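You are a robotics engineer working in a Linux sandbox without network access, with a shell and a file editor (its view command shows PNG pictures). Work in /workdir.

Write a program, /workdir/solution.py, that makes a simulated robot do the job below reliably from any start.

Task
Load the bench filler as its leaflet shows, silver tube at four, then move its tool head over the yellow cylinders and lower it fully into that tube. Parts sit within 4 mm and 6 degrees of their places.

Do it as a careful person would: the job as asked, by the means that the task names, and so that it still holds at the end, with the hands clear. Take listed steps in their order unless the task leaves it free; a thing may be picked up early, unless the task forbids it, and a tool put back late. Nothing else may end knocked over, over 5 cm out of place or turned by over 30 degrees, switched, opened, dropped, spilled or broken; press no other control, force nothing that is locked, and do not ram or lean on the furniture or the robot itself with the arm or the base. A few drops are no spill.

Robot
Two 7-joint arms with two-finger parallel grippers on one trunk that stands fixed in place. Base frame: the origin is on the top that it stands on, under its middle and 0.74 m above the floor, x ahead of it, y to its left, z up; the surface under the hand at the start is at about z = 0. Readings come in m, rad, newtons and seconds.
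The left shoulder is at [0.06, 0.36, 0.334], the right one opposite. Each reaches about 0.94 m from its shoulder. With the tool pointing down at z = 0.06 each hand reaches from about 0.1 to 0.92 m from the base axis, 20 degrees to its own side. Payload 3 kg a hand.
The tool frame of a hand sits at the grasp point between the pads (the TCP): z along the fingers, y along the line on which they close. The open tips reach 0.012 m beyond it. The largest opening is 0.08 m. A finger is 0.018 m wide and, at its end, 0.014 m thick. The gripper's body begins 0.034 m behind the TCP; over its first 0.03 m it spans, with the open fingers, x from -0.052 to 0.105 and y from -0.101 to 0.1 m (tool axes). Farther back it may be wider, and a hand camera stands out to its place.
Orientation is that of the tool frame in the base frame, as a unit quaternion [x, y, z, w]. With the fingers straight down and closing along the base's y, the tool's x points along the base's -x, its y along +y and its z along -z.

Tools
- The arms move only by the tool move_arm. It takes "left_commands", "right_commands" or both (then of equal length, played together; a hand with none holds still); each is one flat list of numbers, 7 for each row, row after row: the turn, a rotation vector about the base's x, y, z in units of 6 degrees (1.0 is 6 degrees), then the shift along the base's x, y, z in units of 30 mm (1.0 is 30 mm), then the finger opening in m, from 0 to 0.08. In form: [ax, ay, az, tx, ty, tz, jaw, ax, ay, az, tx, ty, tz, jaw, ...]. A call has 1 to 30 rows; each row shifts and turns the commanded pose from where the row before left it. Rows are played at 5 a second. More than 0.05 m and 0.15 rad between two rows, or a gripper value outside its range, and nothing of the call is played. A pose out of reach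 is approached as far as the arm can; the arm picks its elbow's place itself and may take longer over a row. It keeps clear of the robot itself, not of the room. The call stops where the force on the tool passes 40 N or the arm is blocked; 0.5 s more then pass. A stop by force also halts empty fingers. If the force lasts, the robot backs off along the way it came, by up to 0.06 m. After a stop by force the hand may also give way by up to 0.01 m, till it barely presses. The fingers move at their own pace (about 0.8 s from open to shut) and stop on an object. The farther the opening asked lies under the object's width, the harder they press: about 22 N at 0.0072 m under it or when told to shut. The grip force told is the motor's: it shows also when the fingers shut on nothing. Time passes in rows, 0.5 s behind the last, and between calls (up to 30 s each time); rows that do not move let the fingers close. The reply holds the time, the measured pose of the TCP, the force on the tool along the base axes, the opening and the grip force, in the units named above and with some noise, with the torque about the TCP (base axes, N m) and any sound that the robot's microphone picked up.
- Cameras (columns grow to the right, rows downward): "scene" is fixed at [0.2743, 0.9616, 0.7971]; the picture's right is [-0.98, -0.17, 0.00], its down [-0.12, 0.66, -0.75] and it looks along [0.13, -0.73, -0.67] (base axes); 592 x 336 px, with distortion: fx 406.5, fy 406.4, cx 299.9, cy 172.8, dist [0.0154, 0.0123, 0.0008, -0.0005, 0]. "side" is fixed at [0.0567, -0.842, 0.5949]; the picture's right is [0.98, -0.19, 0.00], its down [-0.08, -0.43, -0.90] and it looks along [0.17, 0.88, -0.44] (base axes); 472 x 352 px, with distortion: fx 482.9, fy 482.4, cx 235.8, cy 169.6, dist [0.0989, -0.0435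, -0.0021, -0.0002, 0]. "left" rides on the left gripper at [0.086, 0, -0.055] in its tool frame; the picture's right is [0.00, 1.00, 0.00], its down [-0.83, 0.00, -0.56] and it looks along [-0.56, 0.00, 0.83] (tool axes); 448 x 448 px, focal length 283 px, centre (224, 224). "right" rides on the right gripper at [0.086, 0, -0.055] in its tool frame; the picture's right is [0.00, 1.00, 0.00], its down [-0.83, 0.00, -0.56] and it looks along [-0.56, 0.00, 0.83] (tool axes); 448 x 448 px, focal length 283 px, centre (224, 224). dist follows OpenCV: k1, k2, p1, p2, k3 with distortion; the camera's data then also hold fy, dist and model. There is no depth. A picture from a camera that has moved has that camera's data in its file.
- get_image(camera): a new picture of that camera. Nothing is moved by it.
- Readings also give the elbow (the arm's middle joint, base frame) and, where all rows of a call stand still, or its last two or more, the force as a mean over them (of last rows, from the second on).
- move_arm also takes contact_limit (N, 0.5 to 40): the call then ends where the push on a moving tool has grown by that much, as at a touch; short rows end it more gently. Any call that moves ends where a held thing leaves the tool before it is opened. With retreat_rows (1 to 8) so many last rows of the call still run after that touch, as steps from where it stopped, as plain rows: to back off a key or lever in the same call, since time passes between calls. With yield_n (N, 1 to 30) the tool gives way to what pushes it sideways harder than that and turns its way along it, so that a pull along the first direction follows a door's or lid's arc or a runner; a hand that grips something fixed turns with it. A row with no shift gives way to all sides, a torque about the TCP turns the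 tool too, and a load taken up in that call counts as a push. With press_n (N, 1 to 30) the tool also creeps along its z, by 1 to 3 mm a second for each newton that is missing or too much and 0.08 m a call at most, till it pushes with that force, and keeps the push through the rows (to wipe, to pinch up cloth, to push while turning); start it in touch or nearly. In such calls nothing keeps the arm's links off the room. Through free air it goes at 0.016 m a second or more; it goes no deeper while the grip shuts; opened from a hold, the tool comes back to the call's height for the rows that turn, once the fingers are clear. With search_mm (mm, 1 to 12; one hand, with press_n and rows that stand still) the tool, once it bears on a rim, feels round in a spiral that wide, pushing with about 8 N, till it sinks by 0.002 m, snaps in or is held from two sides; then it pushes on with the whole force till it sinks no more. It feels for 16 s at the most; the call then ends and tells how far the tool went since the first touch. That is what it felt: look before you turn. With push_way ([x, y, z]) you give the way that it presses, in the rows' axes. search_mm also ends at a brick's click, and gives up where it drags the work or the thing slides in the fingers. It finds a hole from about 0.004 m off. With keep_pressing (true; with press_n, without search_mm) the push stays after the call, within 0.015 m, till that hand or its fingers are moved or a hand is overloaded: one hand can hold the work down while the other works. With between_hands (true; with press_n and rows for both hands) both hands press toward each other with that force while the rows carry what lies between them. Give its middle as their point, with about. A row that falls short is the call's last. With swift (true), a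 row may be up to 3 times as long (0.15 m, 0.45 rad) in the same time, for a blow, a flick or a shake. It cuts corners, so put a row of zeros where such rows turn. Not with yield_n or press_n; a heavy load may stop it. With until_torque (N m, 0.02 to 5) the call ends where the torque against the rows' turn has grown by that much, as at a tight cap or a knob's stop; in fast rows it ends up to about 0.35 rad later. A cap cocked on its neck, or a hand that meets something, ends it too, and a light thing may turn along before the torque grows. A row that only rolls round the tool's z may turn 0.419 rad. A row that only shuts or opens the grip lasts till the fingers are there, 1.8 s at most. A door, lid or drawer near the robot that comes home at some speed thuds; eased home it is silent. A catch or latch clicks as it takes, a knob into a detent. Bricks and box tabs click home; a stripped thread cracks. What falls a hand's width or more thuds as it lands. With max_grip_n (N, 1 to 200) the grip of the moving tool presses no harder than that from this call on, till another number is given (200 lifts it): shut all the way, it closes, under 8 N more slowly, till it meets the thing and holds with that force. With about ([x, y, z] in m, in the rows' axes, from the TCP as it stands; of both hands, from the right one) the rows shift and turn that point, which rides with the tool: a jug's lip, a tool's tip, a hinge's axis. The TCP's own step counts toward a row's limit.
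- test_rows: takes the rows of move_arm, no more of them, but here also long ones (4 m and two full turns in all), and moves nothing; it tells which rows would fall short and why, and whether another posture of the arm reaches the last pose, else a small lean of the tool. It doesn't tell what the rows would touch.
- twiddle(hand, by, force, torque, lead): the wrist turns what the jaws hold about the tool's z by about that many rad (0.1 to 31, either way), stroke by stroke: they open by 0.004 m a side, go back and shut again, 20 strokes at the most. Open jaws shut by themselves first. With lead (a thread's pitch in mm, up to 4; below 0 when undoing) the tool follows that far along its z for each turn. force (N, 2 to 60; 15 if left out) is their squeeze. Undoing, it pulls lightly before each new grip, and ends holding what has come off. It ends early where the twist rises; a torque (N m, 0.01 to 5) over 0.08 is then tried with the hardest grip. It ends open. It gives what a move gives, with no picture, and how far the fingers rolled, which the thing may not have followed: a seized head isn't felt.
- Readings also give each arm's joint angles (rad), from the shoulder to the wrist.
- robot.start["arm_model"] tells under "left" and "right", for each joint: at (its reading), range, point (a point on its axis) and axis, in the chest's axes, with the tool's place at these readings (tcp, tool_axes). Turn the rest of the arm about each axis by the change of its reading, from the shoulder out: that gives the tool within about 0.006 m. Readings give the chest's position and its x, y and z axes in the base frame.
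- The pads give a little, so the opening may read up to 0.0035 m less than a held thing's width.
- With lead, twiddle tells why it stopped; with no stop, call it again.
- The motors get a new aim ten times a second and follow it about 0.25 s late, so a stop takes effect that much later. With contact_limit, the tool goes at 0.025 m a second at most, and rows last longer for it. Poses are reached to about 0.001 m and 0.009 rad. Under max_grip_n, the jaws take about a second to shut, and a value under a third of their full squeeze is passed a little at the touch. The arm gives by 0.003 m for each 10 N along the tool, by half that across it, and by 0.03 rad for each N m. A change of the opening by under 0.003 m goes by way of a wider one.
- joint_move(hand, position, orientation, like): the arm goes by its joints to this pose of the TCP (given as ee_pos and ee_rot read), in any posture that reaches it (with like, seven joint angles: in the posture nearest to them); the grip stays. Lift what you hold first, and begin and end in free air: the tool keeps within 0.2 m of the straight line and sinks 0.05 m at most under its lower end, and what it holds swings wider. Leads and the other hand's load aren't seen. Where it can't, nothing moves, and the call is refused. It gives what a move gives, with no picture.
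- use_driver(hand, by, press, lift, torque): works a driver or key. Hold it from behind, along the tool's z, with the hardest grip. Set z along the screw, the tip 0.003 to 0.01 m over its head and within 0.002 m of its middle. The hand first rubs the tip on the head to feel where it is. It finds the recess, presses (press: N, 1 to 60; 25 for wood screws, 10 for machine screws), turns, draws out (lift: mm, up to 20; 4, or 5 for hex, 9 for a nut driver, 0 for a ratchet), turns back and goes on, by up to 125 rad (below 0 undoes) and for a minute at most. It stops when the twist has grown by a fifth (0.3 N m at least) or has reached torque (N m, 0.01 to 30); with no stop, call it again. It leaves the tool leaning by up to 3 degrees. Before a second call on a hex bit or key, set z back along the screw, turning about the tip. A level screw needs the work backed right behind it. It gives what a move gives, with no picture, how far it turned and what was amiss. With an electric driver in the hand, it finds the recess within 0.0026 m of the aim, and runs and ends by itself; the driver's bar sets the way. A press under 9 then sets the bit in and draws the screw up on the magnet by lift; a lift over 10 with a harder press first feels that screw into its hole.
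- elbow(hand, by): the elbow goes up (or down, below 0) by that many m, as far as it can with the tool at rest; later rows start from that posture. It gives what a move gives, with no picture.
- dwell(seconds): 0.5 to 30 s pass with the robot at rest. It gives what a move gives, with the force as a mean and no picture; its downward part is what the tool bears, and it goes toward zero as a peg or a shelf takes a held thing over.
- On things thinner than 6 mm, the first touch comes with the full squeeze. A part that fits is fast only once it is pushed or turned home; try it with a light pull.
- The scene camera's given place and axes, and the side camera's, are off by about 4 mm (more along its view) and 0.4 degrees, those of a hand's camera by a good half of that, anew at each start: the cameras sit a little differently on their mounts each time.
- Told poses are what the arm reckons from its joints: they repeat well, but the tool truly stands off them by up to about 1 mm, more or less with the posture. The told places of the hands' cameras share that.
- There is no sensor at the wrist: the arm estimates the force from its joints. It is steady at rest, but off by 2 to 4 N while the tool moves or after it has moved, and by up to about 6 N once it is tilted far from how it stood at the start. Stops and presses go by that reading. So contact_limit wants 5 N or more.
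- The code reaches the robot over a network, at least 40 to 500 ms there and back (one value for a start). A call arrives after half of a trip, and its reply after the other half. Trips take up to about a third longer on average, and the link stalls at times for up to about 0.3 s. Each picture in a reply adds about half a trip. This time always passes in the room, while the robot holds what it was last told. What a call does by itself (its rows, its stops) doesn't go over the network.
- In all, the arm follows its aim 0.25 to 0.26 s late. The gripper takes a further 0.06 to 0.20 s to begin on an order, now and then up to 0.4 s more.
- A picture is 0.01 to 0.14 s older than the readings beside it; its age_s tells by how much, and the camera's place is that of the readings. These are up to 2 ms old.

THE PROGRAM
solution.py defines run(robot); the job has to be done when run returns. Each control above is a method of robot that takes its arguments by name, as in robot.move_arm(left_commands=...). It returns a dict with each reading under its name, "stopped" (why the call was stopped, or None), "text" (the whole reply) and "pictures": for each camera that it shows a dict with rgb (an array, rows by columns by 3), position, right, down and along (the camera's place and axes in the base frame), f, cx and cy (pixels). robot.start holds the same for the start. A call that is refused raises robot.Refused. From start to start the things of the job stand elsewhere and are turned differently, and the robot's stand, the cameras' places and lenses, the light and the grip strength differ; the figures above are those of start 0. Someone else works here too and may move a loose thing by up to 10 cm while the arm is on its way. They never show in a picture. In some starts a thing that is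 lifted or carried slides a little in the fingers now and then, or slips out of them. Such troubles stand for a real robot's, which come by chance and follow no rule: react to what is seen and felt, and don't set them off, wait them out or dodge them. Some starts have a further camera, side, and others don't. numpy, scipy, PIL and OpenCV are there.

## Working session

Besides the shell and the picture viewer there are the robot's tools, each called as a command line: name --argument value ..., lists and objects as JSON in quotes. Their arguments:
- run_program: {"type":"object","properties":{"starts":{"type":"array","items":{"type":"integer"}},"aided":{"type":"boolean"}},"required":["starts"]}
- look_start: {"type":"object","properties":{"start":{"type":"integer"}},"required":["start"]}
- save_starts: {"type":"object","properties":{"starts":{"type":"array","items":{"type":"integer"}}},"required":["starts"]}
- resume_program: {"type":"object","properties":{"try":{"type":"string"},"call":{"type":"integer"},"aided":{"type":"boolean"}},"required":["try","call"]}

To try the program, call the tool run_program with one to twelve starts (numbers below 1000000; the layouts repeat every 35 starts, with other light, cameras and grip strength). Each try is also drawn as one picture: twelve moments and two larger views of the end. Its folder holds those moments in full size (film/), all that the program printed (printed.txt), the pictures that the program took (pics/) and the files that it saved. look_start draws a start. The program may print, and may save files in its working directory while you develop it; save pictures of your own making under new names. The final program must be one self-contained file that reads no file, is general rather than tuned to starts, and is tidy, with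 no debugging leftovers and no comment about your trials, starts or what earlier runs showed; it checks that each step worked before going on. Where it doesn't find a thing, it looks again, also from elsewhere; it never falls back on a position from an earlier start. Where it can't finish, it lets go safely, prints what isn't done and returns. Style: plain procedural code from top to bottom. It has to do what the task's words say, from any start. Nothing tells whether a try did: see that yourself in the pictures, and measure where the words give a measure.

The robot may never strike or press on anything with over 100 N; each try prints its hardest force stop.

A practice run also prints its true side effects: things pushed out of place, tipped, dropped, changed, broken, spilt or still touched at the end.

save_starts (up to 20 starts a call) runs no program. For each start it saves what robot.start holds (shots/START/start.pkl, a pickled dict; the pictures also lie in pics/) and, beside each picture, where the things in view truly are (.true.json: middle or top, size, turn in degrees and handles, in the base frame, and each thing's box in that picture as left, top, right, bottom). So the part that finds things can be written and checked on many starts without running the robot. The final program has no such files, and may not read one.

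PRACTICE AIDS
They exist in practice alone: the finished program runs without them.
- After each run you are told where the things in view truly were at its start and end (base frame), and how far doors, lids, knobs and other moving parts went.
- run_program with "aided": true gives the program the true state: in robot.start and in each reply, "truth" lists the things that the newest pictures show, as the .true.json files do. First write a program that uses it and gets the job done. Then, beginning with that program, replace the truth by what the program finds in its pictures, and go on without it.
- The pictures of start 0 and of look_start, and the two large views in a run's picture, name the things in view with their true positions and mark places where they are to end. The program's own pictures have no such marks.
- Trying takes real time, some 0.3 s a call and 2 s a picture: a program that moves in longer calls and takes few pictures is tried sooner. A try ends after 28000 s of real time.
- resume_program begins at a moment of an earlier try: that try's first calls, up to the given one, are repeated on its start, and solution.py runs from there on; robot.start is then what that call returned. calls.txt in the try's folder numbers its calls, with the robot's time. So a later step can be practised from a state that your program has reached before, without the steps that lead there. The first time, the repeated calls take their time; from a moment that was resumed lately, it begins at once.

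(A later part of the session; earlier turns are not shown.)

```bash
cd /workdir; cat src/d_plan.py
```

```text
# ---------------------------------------------------------------- choosing grips

GRIP_HEIGHT = {"holder": 0.058, "tube": 0.102}
WIDTH = {"holder": 2 * HOLDER_RADIUS, "tube": 0.025}
PICK_JAW = {"holder": 0.068, "tube": 0.042}
PUT_JAW = {"holder": 0.06, "tube": 0.04}
ENTRY = {"holder": 0.014, "tube": 0.068}
LEAST_RISE = {"holder": 0.04, "tube": 0.07}
RISE = {"holder": 0.05, "tube": 0.1}
PUSH = 0.07
HARD = 5.0
SPINS = np.arange(0, 360, 15)
SYMMETRY = {"holder": 90, "tube": 15}


def stances(job, hand, poses, solids, jaw, sweep=None):
    """Free postures for any of the tool poses: for each, the pose's index, its angles, its cost."""
    index, found = [], [np.zeros((0, 7))]
    for k, pose in enumerate(poses):
        if abs(pose[2, 1]) > 0.2:
            continue
        q = postures(job, hand, pose)
        q = q[strain(job, q) < strain(job, q[:1]) + 1.5]
        q = q[np.sort(np.unique(np.round(q[:, [2, 4]] / 0.45), axis=0, return_index=True)[1])][:12]
        index += [k] * len(q)
        found.append(q)
    index, q = np.array(index, int), np.vstack(found)
    if not len(q):
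        return index, q, np.zeros(0)
    gap = clearance(job, hand, q, solids, jaw, sweep=sweep)
    cost = strain(job, q) + 4 * np.maximum(0, 1 - gap / 0.014) ** 2 + 0.5 * (1 - gap / 0.03) ** 2
    for failed in job["trouble"][hand]:
        cost += 1.5 * np.exp(-(length(q - failed) / 0.7) ** 2)
    free = gap > 0.002
    return index[free], q[free], cost[free]


def is_free(job, hand, pose, jaw, without=()):
    """Whether the arm can take the tool from where it is to a pose nearby and has room there."""
    track = follow(job, hand, joints(job, hand), [pose])
    return (track is not None and clearance(job, hand, track, obstacles(job, hand, without), jaw,
                                            sweep=UP * 0.03)[0] > 0)


def cheapest(plans):
    return min(plans, key=lambda plan: plan["cost"], default=None)


def plan_pick(job, part, target):
    """The easiest way to take a part so that it can go to the target, or None."""
    kind, options = part["kind"], []
    sweep = UP * LEAST_RISE[kind]
    standing = tilt(part["pose"]) < 0.3
    leans = (-20, -10, 0, 10, 20) if standing else (-90, -75, -60, -30, 0, 20, 35, 45, 55, 90)
    source = shifted(part["pose"], UP * 0.004 * (not standing))
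    for hand, lean in itertools.product(HANDS, leans):
        solids = obstacles(job, hand, [part["name"]])
        grips = [frame(UP * GRIP_HEIGHT[kind], pointing(spin, lean)) for spin in SPINS]
        i, from_q, from_cost = stances(job, hand, source @ grips, solids, PICK_JAW[kind], sweep)
        if not len(i):
            continue
        j, to_q, to_cost = stances(job, hand, target @ grips, solids, PUT_JAW[kind], sweep)
        if not len(j):
            continue
        onward = to_cost + 0.3 * length(from_q[:, None] - to_q)
        onward[(SPINS[i, None] - SPINS[j]) % SYMMETRY[kind] != 0] = np.inf
        cost = (from_cost + onward.min(axis=1) + standing * max(-lean / 60, lean / 25)
                + 0.6 * (hand != job["busy"]))
        options += [(cost[k], hand, source @ grips[i[k]], from_q[k])
                    for k in np.argsort(cost)[:5] if np.isfinite(cost[k])]
    for cost, hand, pose, q in sorted(options, key=lambda option: option[0]):
        hover = above(job, hand, q, PICK_JAW[kind], LEAST_RISE[kind], RISE[kind])
        if hover is not None:
            return {"part": part, "target": target, "hand": hand, "pose": pose, "hover": hover,
                    "cost": cost}
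    return None


def plan_hovers(job, hand, poses, jaw, least, most, without=()):
    """(cost, hand, tool pose, posture above it) for the easiest of the tool poses."""
    index, q, cost = stances(job, hand, poses, obstacles(job, hand, without), jaw, UP * least)
    cost = cost + 0.3 * length(q - joints(job, hand)) + 0.6 * (hand != job["busy"])
    options = [(cost[k], hand, poses[index[k]], above(job, hand, q[k], jaw, least, most))
               for k in np.argsort(cost)[:8]]
    return [option for option in options if option[3] is not None]


def plan_push(job, part):
    """The easiest way to push a part with shut fingers to where it can be gripped, or None."""
    def gap(shift):
        return min(np.min(distance(solid, body[:, :3] + shift) - body[:, 3]) for solid in others)

    body, others = part_balls(part["kind"], part["pose"]), scenery(job, [part["name"]])
    middle, options = middle_of(part["kind"], part["pose"]), []
    heading = np.arctan2(part["pose"][1, 2], part["pose"][0, 2])
    for angle in np.radians(range(0, 360, 30)):
        way = turn(2, heading + angle)[:, 0] * PUSH
        if min(gap(way * s) for s in (0.25, 0.5, 0.75, 1)) < min(gap(0), 0) - 0.002:
            continue
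        end = shifted(part["pose"], way)
        then = plan_pick(job, {**part, "pose": end}, end)
        room = min(length(middle + way - foot * [1, 1, 0])
                   for foot in (np.zeros(3), *job["shoulder"].values()))
        price = min(then["cost"] / 2 if then else 6, 6) + 30 * max(0, 0.27 - room)
        back = next(middle - way * s for s in np.arange(0, 5, 0.02) if min(
            distance(solid, middle - way * s) for solid in part_solids(part)) > 0.017)
        poses = [frame(back + UP * up, pointing(np.degrees(heading) + yaw, lean)) @ frame(-UP * 0.005)
                 for up in (0.001, 0.013) for yaw in range(0, 360, 30) for lean in (-30, 0, 25, 40, 55)]
        for hand in HANDS:
            solids = obstacles(job, hand, [part["name"]])
            for cost, _, pose, hover in plan_hovers(job, hand, poses, 0, 0.06, 0.06):
                track = follow(job, hand, hover, [shifted(pose, way * s) for s in (0, 0.5, 1)])
                if track is not None and clearance(job, hand, track, solids, 0).min() > 0.002:
                    options.append({"part": part, "way": way, "hand": hand, "pose": pose,
                                    "hover": hover,
                                    "cost": price + cost / 2 + abs(np.sin(2 * angle))})
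                    break
    return cheapest(options)
```

```bash
cd /workdir; cat src/g_main.py
```

```text
# ---------------------------------------------------------------- looking round

def look(job, points, reach, yaws, leans, hands=HANDS):
    """A picture of points from the easiest of the given sides that shows them, or None."""
    points = np.atleast_2d(points)
    sight = apply(CAMERA, reach * unit(np.array([0, -0.1, 1])))
    poses = [frame(points.mean(axis=0), pointing(yaw, lean)) @ frame(-sight)
             for yaw in yaws for lean in leans]
    unseen = np.array([hidden((pose @ CAMERA)[:3, 3], points, finger_solids(pose, OPEN)
                              + scenery({**job, "parts": []}, ["tray"])).mean() for pose in poses])
    for _ in range(3):
        options = []
        for hand in hands:
            index, q, cost = stances(job, hand, poses, obstacles(job, hand) + [layer(0.125)], OPEN)
            cost += 6 * unseen[index] + 0.3 * length(q - joints(job, hand)) + (hand != job["busy"])
            options += [(price, hand, posture) for price, posture in zip(cost, q)]
        if not options:
            break
        _, hand, q = min(options, key=lambda option: option[0])
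        if bring(job, hand, q, job["jaw"][hand]):
            set_jaw(job, hand, OPEN)
            log("look", hand, points.mean(axis=0), reach)  #DBG
            return shoot(job, hand)
    log("NO VIEW", points.mean(axis=0), reach, yaws, leans)  #DBG
    return None


def facing(job, yaws):
    """Yaws that are given from the filler's front, as yaws in the base frame."""
    return np.degrees(np.arctan2(job["filler"][1, 0], job["filler"][0, 0])) + np.array(yaws)


def find_filler(job):
    """Finds the filler, then fixes its pose and the cameras' mounts from views all round it."""
    for x, y in itertools.product((0.33, 0.45), (0.25, 0.1, 0.4, -0.05, -0.25)):
        view = look(job, (x, y, 0), 0.55, (0, -20, 20), [-25])
        job["filler"] = view and spot_filler(view)
        if job["filler"] is not None:
            break
    else:
        return False
    job["filler"] = upright(job["filler"], 0.0)
    sightings = []
    for hand, side in (("left", -1), ("right", 1)):
        for reach, yaws, leans in ((0.25, [0], (-10, -20)), (0.42, (60, 45), [-25]),
                                   (0.26, (90, 80), (-25, -20)), (0.27, (180, 165, 150), (-30, -25))):
            view = look(job, apply(job["filler"], LABELS), reach, facing(job, side * np.array(yaws)),
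                        leans, [hand])
            note(tag="cal")  #DBG
            seen = view and spot_filler(view)
            if seen is not None and length(np.concatenate(difference(seen, job["filler"]))) < 0.05:
                sightings.append((view, seen))
    if len(sightings) >= 3:
        job["mount"], job["filler"] = fit_mounts(sightings)
    return len(sightings) >= 3


def look_at_nests(job, kind):
    row = [middle_of(kind, seat(job["filler"], kind, nest)) for nest in NEST_Y]
    return look(job, row, 0.32, facing(job, (0, -10, 10)), (0, -10))


def search_views(job, kind):
    """Pictures of the places where missing parts may be, the likeliest first."""
    patch = block(both(0.06), both(0.06), [0.03])
    if job["last seen"] is not None:
        spot = job["last seen"] * [1, 1, 0]
        yield look(job, spot + patch, 0.33, facing(job, (0, -30, 30, -60, 60)), (0, -10))
        yield look_at_nests(job, kind)
    if kind == "tube":
        slots = [middle_of(kind, slot) for slot in rack_slots(job)]
        yield look(job, slots, 0.28, facing(job, (-90, -75, -60)), (0, 10))
    for yaws, leans in (((0, -30, 30, -60, 60), [-25]), ((-90, 90, -120, 120, 180), (-25, -10))):
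        for x, y in ((-0.08, -0.25), (-0.12, -0.02), (0, -0.45), (-0.05, 0.25), (0.15, 0.25),
                     (0.08, 0), (-0.25, -0.3), (-0.3, -0.05), (-0.15, 0.4)):
            yield look(job, apply(job["filler"], patch + (x, y, 0)), 0.42, facing(job, yaws), leans)


def seek(job, kind):
    """Looks round until all parts of a kind are known or no view is left."""
    for view in search_views(job, kind):
        if view:
            note(tag="seek " + kind)  #DBG
            review(job, view, loose(job, kind))
            discover(job, view, kind)
        if len(sure_parts(job, kind)) >= len(NEST_Y):
            break
    job["last seen"] = None


# ---------------------------------------------------------------- loading

def is_holding(job, hand, kind):
    return job["jaw"][hand] == 0 and abs(opening(job, hand) - WIDTH[kind]) < 0.0035


def withdraw(job, hand, kind, pose):
    rise(job, hand, pose[2, 3] + LEAST_RISE[kind], pose[2, 3] + RISE[kind])


def take(job, plan):
    """Looks at a part from close by and grips it; returns whether it is in the hand."""
    hand, part = plan["hand"], plan["part"]
    kind, expected = part["kind"], part["pose"]
    if (not bring(job, hand, plan["hover"], PICK_JAW[kind])
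            or straight(job, hand, shifted(plan["pose"], UP * LEAST_RISE[kind]))):
        return False
    view = shoot(job, hand)
    note(tag="hover " + kind)  #DBG
    review(job, view, loose(job, kind) if kind == "holder" else [part])
    if kind == "holder":
        discover(job, view, kind)
    if part_at(job, kind, expected) is not part or seated_at(job, part):
        return False
    found = aligned(kind, part["pose"], expected)
    pose = found @ inverse(expected) @ plan["pose"]
    shift, swing = difference(plan["pose"], pose)
    log("  adjust", (1000 * shift).round(1), np.degrees(swing).round(1))  #DBG
    if (length(shift) > 0.012 or length(swing) > 0.15
            or not is_free(job, hand, pose, PICK_JAW[kind], [part["name"]])):
        return False
    straight(job, hand, shifted(pose, UP * 0.036))
    straight(job, hand, pose, 0.025, contact_limit=8)
    if length(difference(tool(job, hand), pose)[0]) < 0.004:
        set_jaw(job, hand, 0)
    if not is_holding(job, hand, kind):
        log("NOT GRIPPED", opening(job, hand), difference(tool(job, hand), pose)[0])  #DBG
        job["trouble"][hand].append(joints(job, hand))
        forget(job, part)
        return False
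    part["grip"] = inverse(tool(job, hand)) @ found
    return True


def measure(job, hand, part, target):
    """Sees how the held part sits in the hand; returns the target as the same picture shows it."""
    kind, view = part["kind"], shoot(job, hand)
    note(tag="held " + kind)  #DBG
    if not is_holding(job, hand, kind):
        return target
    tcp = tool(job, hand)
    pose, share = fit_held(view, kind, tcp @ part["grip"], tcp, scenery(job))
    log("  held share %.2f" % share, "change", *[v.round(1) for v in np.array(difference(tcp @ part["grip"], pose)) * [[1000], [57.3]]], against(kind, pose))  #DBG
    if share > 0.4:
        part["grip"] = inverse(tcp) @ pose
    held = part_solids({"kind": kind, "pose": tcp @ part["grip"]})
    shape, pose, without = "tray", job["filler"], ["tray"]
    if kind == "tube":
        shape, pose = "sunk holder", target @ frame(-UP * BORE_FLOOR)
        without = [holder["name"] for holder in parts_of(job, "holder")
                   if holder is part_at(job, "holder", pose)]
    if not without or floor_at(job, target[:3, 3]) < NEST_RIM:
        return target
    seen, share = fit(view, shape, pose, [5e-4, 5e-4, 5e-5, 1e-5, 1e-5, 0.001],
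                      scenery(job, without) + held, (5, 3, 3), inverse(pose) @ target)
    log("  target share %.2f" % share, (1000 * (seen @ inverse(pose) @ target - target)[:3, 3]).round(1), (seen @ inverse(pose) @ target)[:3, 3])  #DBG
    return seen @ inverse(pose) @ target if share > 0.6 else target


def line_up(job, hand, part, target):
    """Brings the held part square over the target; returns the tool pose that seats it, or None."""
    kind, seen = part["kind"], None
    for _ in range(8):
        if not is_holding(job, hand, kind):
            break
        now, to_tool = tool(job, hand), inverse(part["grip"])
        goal = aligned(kind, target if seen is None else seen, now @ part["grip"]) @ to_tool
        entry = shifted(goal, UP * ENTRY[kind])
        shift, swing = difference(now, entry)
        if length(shift[:2]) < 0.04 and length(swing) < 0.4 and is_free(job, hand, goal, PUT_JAW[kind]):
            if seen is not None:
                if shift[2] < -0.01:
                    straight(job, hand, shifted(entry, -UP * shift[2]), 0.05)
                if is_holding(job, hand, kind):
                    straight(job, hand, entry, 0.07)
                if length(shift) < 0.003 and length(swing) < 0.03 and is_holding(job, hand, kind):
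                    return goal
        else:
            poses = [target @ frame(rot=turn(2, np.radians(spin))) @ to_tool
                     for spin in range(0, 360, SYMMETRY[kind])]
            options = plan_hovers(job, hand, poses, PUT_JAW[kind], LEAST_RISE[kind], RISE[kind])
            if not options:
                break
            log("put plan cost %.2f" % options[0][0], options[0][3].round(2))  #DBG
            if seen is not None:
                withdraw(job, hand, kind, goal)
            if not travel(job, hand, options[0][3], part_balls(kind, part["grip"])):
                continue
        seen = measure(job, hand, part, target)
    return None


def put(job, hand, part, target):
    """Lowers the held part on to the target; returns whether it went all the way down."""
    for attempt in range(4):
        goal = line_up(job, hand, part, target)
        if goal is None:
            break
        log("  before", (1000 * difference(goal, tool(job, hand))[0]).round(1), np.degrees(difference(goal, tool(job, hand))[1]).round(2))  #DBG
        straight(job, hand, shifted(goal, -UP * 0.0015), 0.02, contact_limit=6)
        if attempt and is_holding(job, hand, part["kind"]) and (tool(job, hand) - goal)[2, 3] > 0.002:
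            play(job, hand, still(2), press_n=8, search_mm=4, push_way=[0, 0, -1])
            job["aim"][hand] = tool(job, hand)
        log("  down", (1000 * difference(goal, tool(job, hand))[0]).round(1), force(job, hand))  #DBG
        if not is_holding(job, hand, part["kind"]):
            break
        if (tool(job, hand) - goal)[2, 3] < 0.002:
            return True
        rise(job, hand, goal[2, 3] + ENTRY[part["kind"]])
    return False


def has_room(job, part, target):
    others = [solid for other in loose(job, part["kind"]) if other is not part
              for solid in part_solids(other)]
    body = part_balls(part["kind"], target)
    return all(np.all(distance(solid, body[:, :3] + UP * up) > body[:, 3])
               for solid in others for up in (0, 0.05))


def spare_places(job, part):
    """Free places where a part can be set down, to be gripped anew."""
    kind = part["kind"]
    spots = [job["filler"] @ frame((x, y, 0)) for x, y in
             ((-0.13, -0.2), (-0.02, -0.3), (-0.13, -0.08), (-0.13, -0.32), (-0.02, -0.4))]
    if kind == "holder":
        places = [spot @ frame(rot=turn(2, heading)) for spot in spots for heading in (0, 0.8)]
    else:
        places = rack_slots(job)
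    places += [spot @ frame(rot=turn(2, heading)) @ LYING[kind]
               for spot in spots[:3] for heading in np.radians(range(0, 360, 60))]
    return [place for place in places if has_room(job, part, place)]


def carry(job, plan):
    """Takes a part to its target, or else to a spare place, and looks at what came of it."""
    hand, part, kind = plan["hand"], plan["part"], plan["part"]["kind"]
    log("CARRY", kind, part["name"], hand, "cost %.2f" % plan["cost"], plan["pose"][:3, 3], plan["pose"][:3, 2].round(2), "to", plan["target"][:3, 3], plan["hover"].round(2))  #DBG
    if not take(job, plan):
        set_jaw(job, hand, PICK_JAW[kind])
        withdraw(job, hand, kind, plan["pose"])
        return
    forget(job, part)
    withdraw(job, hand, kind, plan["pose"])
    for target in [plan["target"]] + spare_places(job, part):
        if put(job, hand, part, target):
            part["pose"] = target
            part["state"] = "lying" if tilt(target) > 1 else "standing"
            job["parts"].append(part)
            job["last seen"], job["disproved"] = None, []
            break
        if not is_holding(job, hand, kind):
            log("LOST", kind, tool(job, hand)[:3, 3], opening(job, hand))  #DBG
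            job["last seen"] = tool(job, hand)[:3, 3]
            break
    else:
        straight(job, hand, shifted(tool(job, hand), -UP * tool(job, hand)[2, 3]), 0.02, contact_limit=6)
    set_jaw(job, hand, PUT_JAW[kind])
    withdraw(job, hand, kind, target @ frame(UP * GRIP_HEIGHT[kind]))
    view = shoot(job, hand)
    note(tag="left " + kind)  #DBG
    review(job, view, [other for other in job["parts"] if other is part])
    if len(parts_of(job, kind)) < len(NEST_Y):
        discover(job, view, kind)


def push(job, plan):
    """Pushes a part a short way with the shut fingers; it then has to be found anew."""
    hand, pose, part = plan["hand"], plan["pose"], plan["part"]
    log("PUSH", part["kind"], hand, "cost %.2f" % plan["cost"], pose[:3, 3], pose[:3, 2].round(2), plan["way"], plan["hover"].round(2))  #DBG
    if not bring(job, hand, plan["hover"], 0):
        return
    for goal in (pose, shifted(pose, plan["way"])):
        straight(job, hand, goal, 0.02, contact_limit=8)
        if length(difference(tool(job, hand), goal)[0]) > 0.005:
            job["trouble"][hand].append(joints(job, hand))
            break
    back = -0.1 * (tool(job, hand) - pose)[:3, 3] * [1, 1, 0]
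    straight(job, hand, shifted(job["aim"][hand], back))
    rise(job, hand, pose[2, 3] + 0.06)
    part["pose"] = shifted(part["pose"], plan["way"])
    forget(job, part)


def plan_regrip(job, part):
    """The easiest way to set a part down where it can be gripped for its nest, or None."""
    kind, plans = part["kind"], []
    nests = sorted(set(unfilled(job, kind)) & set(nests_for(part)))
    if nests and plan_pick(job, part, part["pose"]):
        for place in spare_places(job, part):
            plan = plan_pick(job, part, place)
            then = plan and plan_pick(job, {**part, "pose": place}, seat(job["filler"], kind, nests[-1]))
            if then:
                plans.append({**plan, "cost": (plan["cost"] + then["cost"]) / 2})
            if plans and cheapest(plans)["cost"] < 2 + len(plans) / 2:
                break
    return cheapest(plans)


def next_move(job, kind):
    """The plan for the next part: those on the filler first, each to the farthest free nest."""
    def urgency(part):
        middle = middle_of(kind, part["pose"])
        return part["state"] == "seated", -floor_at(job, middle), length(middle - job["filler"][:3, 3])

    moves = [(part, seat(job["filler"], kind, nest))
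             for nest in unfilled(job, kind)[::1 if kind == "holder" else -1]
             for part in sorted(loose(job, kind), key=urgency) if nest in nests_for(part)]
    moves = sorted([move for move in moves if has_room(job, *move)], key=lambda m: urgency(m[0])[:2])
    plans = []
    for part, target in moves:
        plans += filter(None, [plan_pick(job, part, target)])
        if plans and cheapest(plans)["cost"] < 2 + len(plans):
            break
    if plans and cheapest(plans)["cost"] < HARD:
        return cheapest(plans)
    for part in loose(job, kind):
        plans += filter(None, [plan_regrip(job, part), plan_push(job, part)])
    return cheapest(plans)


def load(job, kind):
    """Fills all nests with parts of a kind; returns whether a last look shows them seated."""
    stuck = 0
    for _ in range(30):
        if not unfilled(job, kind):
            view = look_at_nests(job, kind)
            note(tag="row " + kind)  #DBG
            if view:
                review(job, view, parts_of(job, kind))
            if not unfilled(job, kind):
                return True
        if stuck or len(parts_of(job, kind)) < len(NEST_Y):
            seek(job, kind)
        plan = next_move(job, kind)
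        if plan and "way" in plan:
            push(job, plan)
        elif plan:
            carry(job, plan)
        stuck = 0 if plan else stuck + 1
        if stuck == 2:
            job["disproved"] = []
        if stuck > 2:
            break
    return False


def load_holders(job):
    return load(job, "holder")


def load_tubes(job):
    return load(job, "tube")


# ---------------------------------------------------------------- working the head

def look_at_head(job):
    """Updates the carriage's place and the head's depth; returns whether the head was seen."""
    for y, reach, yaws in ((job["carriage"], 0.24, (0, -10, 10)), (job["carriage"], 0.3, (-25, 25)),
                           (0.15, 0.33, (0, -20, 20)), (-0.05, 0.33, (0, -20, 20))):
        view = look(job, apply(job["filler"], (HANDLE_X, y, HANDLE_TOP + 0.002 - job["lowered"])),
                    reach, facing(job, yaws), (15, 25))
        note(tag="head")  #DBG
        if view and spot_head(job, view):
            return True
    return False


def slide_carriage(job):
    """Slides the carriage by its knob over the silver tube; returns whether it is seen there."""
    for _ in range(4):
        if not look_at_head(job):
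            break
        way = job["filler"][:3, 1] * (NEST_Y[SILVER_NEST] - job["carriage"])
        if length(way) < 0.0025:
            return True
        if job["lowered"] > 0.015:
            break
        poses = [job["filler"] @ frame((KNOB_X, job["carriage"], KNOB_Z), pointing(yaw))
                 for yaw in (0, 180)]
        options = [(cost, hand, pose, hover) for arm in HANDS
                   for cost, hand, pose, hover in plan_hovers(job, arm, poses, 0.06, 0.05, 0.05, ["knob"])
                   if follow(job, hand, hover, [shifted(pose, way * s / 8) for s in range(9)])
                   is not None]
        if not options:
            break
        _, hand, pose, hover = min(options, key=lambda option: option[0])
        if bring(job, hand, hover, 0.06) and not straight(job, hand, pose, 0.025, contact_limit=10):
            set_jaw(job, hand, 0)
            log("knob", opening(job, hand), force(job, hand))  #DBG
            if abs(opening(job, hand) - 2 * KNOB_RADIUS) < 0.006:
                straight(job, hand, shifted(pose, way), 0.08)
                job["carriage"] += (tool(job, hand) - pose)[:3, 3] @ job["filler"][:3, 1]
                log("slid", job["carriage"], force(job, hand))  #DBG
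            set_jaw(job, hand, 0.06)
        rise(job, hand, pose[2, 3] + 0.06)
    return False


def lower_head(job):
    """Presses the head down by its handle; returns whether it is felt and seen at its stop."""
    for _ in range(3):
        top = (HANDLE_X - 0.015, job["carriage"], HANDLE_TOP - job["lowered"])
        poses = [job["filler"] @ frame(top, pointing(yaw, lean)) @ frame((0, 0, -0.014))
                 for yaw in SPINS for lean in (-35, -25, -15, 0, 15, 25, 35)]
        options = [option for hand in HANDS
                   for option in plan_hovers(job, hand, poses, 0, 0.03, 0.03, ["handle"])]
        if not options:
            break
        _, hand, pose, hover = min(options, key=lambda option: option[0])
        if not bring(job, hand, hover, 0):
            continue
        bottom = shifted(pose, -UP * (HEAD_STROKE - job["lowered"]))
        felt = (straight(job, hand, shifted(bottom, UP * 0.005), 0.02, contact_limit=15)
                or straight(job, hand, shifted(bottom, -UP * 0.012), 0.003, contact_limit=12))
        log("pressed", (1000 * difference(bottom, tool(job, hand))[0]).round(1), force(job, hand))  #DBG
        job["lowered"] = min(HEAD_STROKE, HEAD_STROKE + (bottom - tool(job, hand))[2, 3])
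        rise(job, hand, pose[2, 3] + 0.03)
        if look_at_head(job) and felt and job["lowered"] > HEAD_STROKE - 0.003:
            return True
    return False


# ---------------------------------------------------------------- the job

STEPS = (("finding the filler", find_filler),
         ("setting the yellow holders into the nests", load_holders),
         ("setting the tubes into the holders", load_tubes),
         ("sliding the head to four", slide_carriage),
         ("lowering the head into the silver tube", lower_head))


def run(robot):
    start = robot.start
    job = {"robot": robot, "now": start, "random": np.random.default_rng(0),
           "shoulder": {hand: np.add(start["arm_model"][hand]["point"][0], start["chest position"])
                        for hand in HANDS},
           "range": np.array(start["arm_model"]["left"]["range"]),
           "jaw": dict.fromkeys(HANDS, OPEN), "mount": dict.fromkeys(HANDS, np.eye(4)),
           "trouble": {hand: [] for hand in HANDS}, "busy": "left",
           "filler": None, "carriage": CARRIAGE_HOME, "lowered": 0.0,
           "parts": [], "names": itertools.count(), "last seen": None, "disproved": []}
    job["aim"] = {hand: tool(job, hand) for hand in HANDS}
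    for hand in HANDS:
        rise(job, hand, KNOB_TOP + 0.08)
    for done, (_, step) in enumerate(STEPS):
        log("STEP", _)  #DBG
        if not step(job):
            print("Not done:", "; ".join(name for name, _ in STEPS[done:]))
            break
    else:
        print("Done: the filler is loaded and its head is down in the silver tube.")
    for hand in HANDS:
        park(job, hand)
        set_jaw(job, hand, OPEN)
```

```bash
cd /workdir; cat src/e_see.py src/dbg.py
```

```text
# ---------------------------------------------------------------- pictures

def camera_pose(job, hand, picture):
    """A hand camera's pose as it is told, but tied to the place that is read for the tool."""
    axes = np.column_stack([picture["right"], picture["down"], picture["along"]])
    return frame(tool(job, hand)[:3, 3] + axes @ CAMERA[:3, :3].T @ CAMERA[:3, 3], axes)


def finger_solids(pose, jaw):
    return [box(pose, (-x, x), sorted((s * (jaw / 2 + y0), s * (jaw / 2 + y1))), z)
            for s in (-1, 1) for x, y0, y1, z in ((0.0095, -0.001, 0.015, (-0.009, 0.013)),
                                                  (0.0105, 0.002, 0.021, (-0.02, -0.005)),
                                                  (0.011, 0.008, 0.028, (-0.045, -0.014)))]


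def shoot(job, hand):
    """A picture from a hand's camera, with the channels in which edges are sought."""
    job["now"] = job["robot"].dwell(seconds=0.5)
    picture = job["robot"].get_image(camera=hand)["pictures"][hand]
    colour = np.sqrt(cv2.GaussianBlur(np.asarray(picture["rgb"], np.float32), (0, 0), 0.7) / 128)
    red, green, blue = np.moveaxis(colour, 2, 0)
    light = colour.mean(axis=2)
    return {"hand": hand, "pose": camera_pose(job, hand, picture) @ job["mount"][hand],
            "f": picture["f"], "centre": np.array([picture["cx"], picture["cy"]]) - 0.5,
            "fingers": finger_solids(tool(job, hand), opening(job, hand)),
            "colour": colour, "light": light, "dark": -light, "white": np.percentile(light, 70),
            "yellow": np.minimum(red, green) - blue, "red": red - np.maximum(green, blue)}


def project(view, points):
    local = apply(inverse(view["pose"]), points)
    return view["centre"] + view["f"] * local[..., :2] / np.maximum(local[..., 2:], 0.01)


def on_level(view, pixels, height):
    """Where the lines of sight through pixels meet a level plane."""
    flat = (np.asarray(pixels, float) - view["centre"]) / view["f"]
    rays = flat @ view["pose"][:3, :2].T + view["pose"][:3, 2]
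    eye = view["pose"][:3, 3]
    return eye + rays * (height - eye[2]) / np.minimum(rays[..., 2:], -1e-3)


def in_picture(view, pixels, border=2):
    size = np.array(view["light"].shape[::-1])
    return np.all((pixels >= border) & (pixels <= size - 1 - border), axis=-1)


def sample(image, pixels):
    if image.ndim == 3:
        return np.stack([sample(image[..., k], pixels) for k in range(image.shape[2])], axis=-1)
    return ndimage.map_coordinates(image, [pixels[..., 1], pixels[..., 0]], order=1, mode="nearest")


def hidden(eye, points, solids):
    """Which of the points lie in or behind one of the solids."""
    covered = np.zeros(len(points), bool)
    for solid in solids:
        to_solid, half, rounding = solid
        start = apply(to_solid, eye)
        size = half + [rounding, rounding, 0]
        t = (np.array([[-size], [size]]) - start) / (apply(to_solid, points) - start + 1e-12)
        first = np.maximum(t.min(axis=0).max(axis=1), 0)
        last = np.minimum(t.max(axis=0).min(axis=1), 1)
        hit = first < last
        if hit.any():
            shares = np.linspace(first[hit], last[hit], 9)[..., None]
            covered[hit] |= distance(solid, eye + shares * (points[hit] - eye)).min(axis=0) < 0
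    return covered


def visible(view, points, solids):
    return (in_picture(view, project(view, points))
            & ~hidden(view["pose"][:3, 3], points, solids + view["fingers"]))


# ---------------------------------------------------------------- fitting shapes to edges

HUE = 0.18


def block(x, y, z):
    return np.array(list(itertools.product(x, y, z)), float)


def lathe(*rings):
    """The corners of a round piece, given as (radius, height) pairs."""
    angles = np.linspace(0, 2 * np.pi, 40, endpoint=False)
    return np.array([(r * np.cos(a), r * np.sin(a), z) for r, z in rings for a in angles])


def both(half, middle=0.0):
    return middle - half, middle + half


def bevelled(middle, half, bevel):
    return np.vstack([block(*map(both, half - less, middle)) for less in bevel * (1 - np.eye(3))])


LABEL_PIECES = [block(both(0.0066), both(0.0082), [0]) + label for label in LABELS]
DIVIDER_PIECES = [block(both(0.029), both(0.0072, y * PITCH), [0.0223]) for y in np.arange(-1.5, 2)]
HOLDER_PIECES = [bevelled((0, 0, 0.005), (0.02785, 0.02785, 0.00445), 0.00115),
                 lathe((0.02275, 0.009), (0.02275, 0.0681), (0.02185, HOLDER_HEIGHT))]
TUBE_PIECES = [lathe((0.0128, 0), (0.0128, 0.09), (NECK_RADIUS, 0.0945)),
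               lathe((NECK_RADIUS, 0.09), (NECK_RADIUS, TUBE_HEIGHT))]

# A shape lists channels, each with the convex pieces that together stand out in it.
SHAPES = {
    "labels": {"light": LABEL_PIECES},
    "tray": {"light": LABEL_PIECES + DIVIDER_PIECES},
    "holder": {"yellow": HOLDER_PIECES},
    "sunk holder": {"yellow": [np.maximum(corners, [-1, -1, 0.0066]) for corners in HOLDER_PIECES]},
    "tube": {"dark": [lathe((NECK_RADIUS - 0.001, TUBE_HEIGHT))], "colour": TUBE_PIECES},
    "handle": {"red": [bevelled((HANDLE_X, 0, HANDLE_Z), (0.0225, 0.0105, 0.0095), 0.0025)]},
}


def outline(view, pose, pieces, solids, taken):
    """Points on the pieces' visible outline, away from the taken pixels, and its normals there."""
    eye = apply(inverse(pose), view["pose"][:3, 3])
    points, normals, hulls = [np.zeros((0, 3))], [np.zeros((0, 2))], []
    for corners in pieces:
        if np.ptp(corners[:, 2]) == 0 and unit(eye - corners[0])[2] < 0.25:
            continue
        pixels = project(view, apply(pose, corners))
        order = cv2.convexHull(pixels.astype(np.float32), returnPoints=False)[:, 0]
        order = np.append(order, order[0])
        sides = np.diff(pixels[order], axis=0)
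        outward = unit(sides)[:, ::-1] * [1, -1]
        way = np.append(0, np.cumsum(length(sides)))
        count = int(np.clip(way[-1] / 2, 8, 300))
        at = np.interp((np.arange(count) + 0.5) * way[-1] / count, way, np.arange(len(way)))
        side = np.minimum(at.astype(int), len(sides) - 1)
        first, second = corners[order[side]], corners[order[side + 1]]
        points.append(first + (at - side)[:, None] * (second - first))
        normals.append(outward[side])
        hulls.append((outward, np.sum(outward * pixels[order[:-1]], axis=1)))
    points, normals = np.vstack(points), np.vstack(normals)
    keep = visible(view, apply(pose, points), solids)
    beyond = project(view, apply(pose, points)) + normals
    keep &= np.all(length(beyond[:, None] - taken) > 6, axis=1)
    for outward, limits in hulls:
        keep &= np.any(beyond @ outward.T > limits, axis=1)
    return points[keep], normals[keep]


def edges(image, pixels, normals, reach):
    """How far along each normal the image falls most (in colour: changes most), and how much."""
    steps = np.arange(-reach - 0.5, reach + 0.6, 0.5)
    spots = pixels[:, None] + steps[:, None] * normals[:, None]
    fall = sum(sample(image, spots - normals[:, None] + aside)
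               - sample(image, spots + normals[:, None] + aside)
               for s in (-0.8, 0.8) for aside in [normals[:, None, ::-1] * [s, -s]]) / 2
    if image.ndim == 3:
        fall = length(fall)
    before, here, after = fall[:, :-2], fall[:, 1:-1], fall[:, 2:]
    peaks = np.where((here > before) & (here >= after), np.maximum(here, 0), 0)
    best = (np.arange(len(pixels)),
            np.argmax(np.sqrt(peaks) / (1 + (steps[1:-1] / reach) ** 2), axis=1))
    bend = np.minimum(before + after - 2 * here, -1e-6)
    return steps[1:-1][best[1]] + np.clip((before - after) / bend / 4, -0.3, 0.3)[best], peaks[best]


def fit(view, shape, pose, spread, solids, reaches=(9, 6, 4, 3, 3), pivot=np.eye(4)):
    """The pose near a guess that the picture shows, and the share of its outline that fits.

    The spread tells how far the guess may be off, as a shift and a turn of the pivot, a frame
    in the shape. Each round seeks edges within its reach in pixels. Hue is blurred in the
    pictures, so the rounds of shortest reach go by the whole colour.
    """
    spread = np.append(spread, 0.3)
    x = np.zeros(7)
    for reach in reaches:
        poses = [nudged(pose @ pivot, x[:6] + step) @ inverse(pivot)
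                 for step in 1e-5 * np.eye(7, 6, -1)]
        slopes, misses, trust, ways, pixels = [], [], [], [], np.zeros((0, 2))
        for channel, pieces in SHAPES[shape].items():
            points, normals = outline(view, poses[0], pieces, solids, pixels)
            pixels, *moved = [project(view, apply(near, points)) for near in poses]
            sharp = reach <= 3 and channel in ("yellow", "red")
            offset, contrast = edges(view["colour" if sharp else channel], pixels, normals, reach)
            if sharp:
                contrast *= ((sample(view[channel], pixels - 3 * normals) > HUE)
                             & (sample(view[channel], pixels + 3 * normals) < HUE + 0.05))
            slopes.append(np.column_stack([*np.sum((moved - pixels) * normals, axis=2) / 1e-5,
                                           np.ones(len(points))]))
            misses.append(offset - x[6])
            ways.append(normals)
            trust.append(np.clip((contrast - 0.03) / 0.07, 0, 1))
        slopes, misses, trust = np.vstack(slopes), np.concatenate(misses), np.concatenate(trust)
        step = np.zeros(7)
        for scale in np.geomspace(reach, reach / 4, 5):
            weighted = slopes.T * trust / (1 + ((misses - slopes @ step) / scale) ** 2) ** 2
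            step = np.linalg.solve(weighted @ slopes + np.diag(2 / spread ** 2),
                                   weighted @ misses - 2 * x / spread ** 2)
        x += step
    matched = np.sqrt(trust) * np.clip(1.6 - np.abs(misses - slopes @ step), 0, 1)
    rarity = np.sum(np.vstack(ways) @ np.vstack(ways).T > 0.95, axis=1) ** -0.5
    return (nudged(pose @ pivot, x[:6]) @ inverse(pivot),
            min(matched.sum() / max(len(trust), 30), matched @ rarity / max(rarity.sum(), 1)))


def peaks_of(image, size, count):
    """The pixels of the highest local maxima."""
    rows, columns = np.nonzero(image == ndimage.maximum_filter(image, size))
    order = np.argsort(-image[rows, columns])[:count]
    return np.column_stack([columns, rows])[order]


def spot_filler(view):
    """The filler's pose, from five white labels in a row beside five dark nests, or None."""
    blur = 0.0035 * view["f"] / (view["pose"][2, 3] - LABEL_Z)
    light = cv2.GaussianBlur(view["light"], (0, 0), blur)
    peaks = peaks_of(light - cv2.GaussianBlur(light, (0, 0), 2 * blur), int(4 * blur), 250)
    spots = on_level(view, peaks, LABEL_Z)
    black = np.vstack([LABELS + by for by in ((-LABEL_X, 0, 0), (0, -0.022, 0), (0, 0.022, 0))])
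    best, found = 1.05, None
    for a, b in spots[np.argwhere(np.abs(length(spots[:, None] - spots) - 4 * PITCH) < 0.018)]:
        pose = frame((a + b) / 2, turn(2, np.arctan2(b[0] - a[0], a[1] - b[1]))) @ frame(-LABELS[2])
        stretch = [1, length(a - b) / (4 * PITCH), 1]
        contrast = (sample(light, project(view, apply(pose, LABELS * stretch))).min()
                    / sample(light, project(view, apply(pose, black * stretch))).max())
        if contrast > best:
            best, found = contrast, pose
    if found is None:
        return None
    spread = [0.005, 0.005, 0.01, 0.02, 1e-4, 0.03]
    found, share = fit(view, "labels", found, spread, [], (2 * blur, 2 * blur, 3, 3))
    log("filler contrast %.2f share %.2f" % (best, share))  #DBG
    return found if share > 0.7 else None


def fit_mounts(sightings):
    """How the cameras truly sit on the hands, and the filler's pose, from (view, filler) pairs."""
    def unpack(x):
        return ({"left": nudged(np.eye(4), x[:6]), "right": nudged(np.eye(4), x[6:12])},
                nudged(upright(sightings[0][1], 0.0), x[12:]))

    def misses(x):
        mounts, filler = unpack(x)
        pixels = [project({**view, "pose": view["pose"] @ mounts[view["hand"]]}, apply(filler, LABELS))
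                  - project(view, apply(seen, LABELS)) for view, seen in sightings]
        return np.append(np.ravel(pixels) / 0.4, x / spread)

    spread = np.array([0.002, 0.002, 0.004, 0.003, 0.003, 0.003] * 2
                      + [0.02, 0.02, 0.0006, 0.001, 0.001, 0.05])
    x = least_squares(misses, np.zeros(18), x_scale=spread).x
    log("mounts", (1000 * x[[0, 1, 2, 6, 7, 8]]).round(1), np.degrees(x[[3, 4, 5, 9, 10, 11]]).round(2), "rms %.2f" % (0.4 * misses(x)[:-18].std()), unpack(x)[1][:3, 3], np.degrees(unpack(x)[1][1, 0]).round(2))  #DBG
    return unpack(x)


def spot_head(job, view):
    """Reads the carriage's place and the head's depth from the red handle; returns success."""
    red = cv2.GaussianBlur(np.float32(view["red"] > HUE + 0.07), (0, 0), 12)
    to_filler = inverse(job["filler"])
    eye = apply(to_filler, view["pose"][:3, 3])
    for point in apply(to_filler, on_level(view, peaks_of(red, 25, 3), HANDLE_Z)):
        _, y, z = eye + (point - eye) * (HANDLE_X - eye[0]) / (point[0] - eye[0])
        if abs(z - HANDLE_Z + HEAD_STROKE / 2) < HEAD_STROKE:
            pose, share = fit(view, "handle", job["filler"] @ frame((0, y, z - HANDLE_Z)),
                              [1e-5, 0.01, 0.01, 1e-5, 1e-5, 1e-5], [])
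            log("head", (to_filler @ pose)[1:3, 3], "share %.2f" % share)  #DBG
            if share > 0.6:
                job["carriage"], job["lowered"] = (to_filler @ pose)[1:3, 3] * [1, -1]
                return True
    return False




# ---- development wrapper
import pickle, time, traceback
np.set_printoptions(precision=4, suppress=True, linewidth=200)
_LOG = []
_PICS = []
_STATE = {"n": 0, "clock": 0}
def log(*a):
    _LOG.append("[%d %.0f p%d] " % (_STATE["n"], _STATE["clock"], len(_PICS) - 1) + " ".join(str(x) for x in a))
def note(**kw):
    _PICS[-1].setdefault("notes", []).append(kw)
def against(kind, pose):
    T = _PICS[-1].get("truth")
    if not T: return "at %s tilt %.0f" % (middle_of(kind, pose), np.degrees(tilt(pose)))
    T = [t for t in (T["things"] if isinstance(T, dict) else T) if ("tube" if kind == "tube" else "yellow cyl") in t["name"]]
    if not T: return "NO TRUTH"
    c = middle_of(kind, pose); t = min(T, key=lambda t: length(c - t["centre"]))
    ye = (np.degrees(np.arctan2(pose[1, 0], pose[0, 0])) - t["yaw"] + 45) % 90 - 45 if kind == "holder" and t["tilt"] < 20 else 0
    return "true %s err %s tilt %.1f/%s yaw %.1f" % (t["centre"], (1000 * (c - t["centre"])).round(1), np.degrees(tilt(pose)), t["tilt"], ye)
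class _Proxy:
    def __init__(self, robot):
        self._r = robot; self.start = robot.start; self.Refused = robot.Refused; self.last = robot.start
    def __getattr__(self, name):
        def f(**kw):
            try:
                r = getattr(self._r, name)(**kw)
            except self.Refused as e:
                log("REFUSED", name, e); raise
            _STATE["n"] += 1
            if "clock" in r:
                self.last = r; _STATE["clock"] = r["clock"]
                extra = [l for l in r["text"].split("\n") if not l.startswith(("clock", "left_", "right_", "chest", "head pan", "stops so far", "left joints", "right joints"))]
                if extra or r["stopped"]: log("TEXT", name, r["stopped"], extra)
            for c, p in r["pictures"].items():
                _PICS.append(dict(cam=c, pic=p, truth=r.get("truth"), n=_STATE["n"], now={k: v for k, v in self.last.items() if k not in ("pictures", "text", "truth")}))
            return r
        return f
_run = run
def run(robot):
    t = time.process_time()
    try:
        _run(_Proxy(robot))
    except Exception:
        log(traceback.format_exc()); print(traceback.format_exc()[-600:])
    log("cpu %.0f" % (time.process_time() - t))
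    open("log.txt", "w").write("\n".join(_LOG) + "\n")
    pickle.dump(_PICS, open("P.pkl", "wb"))
```

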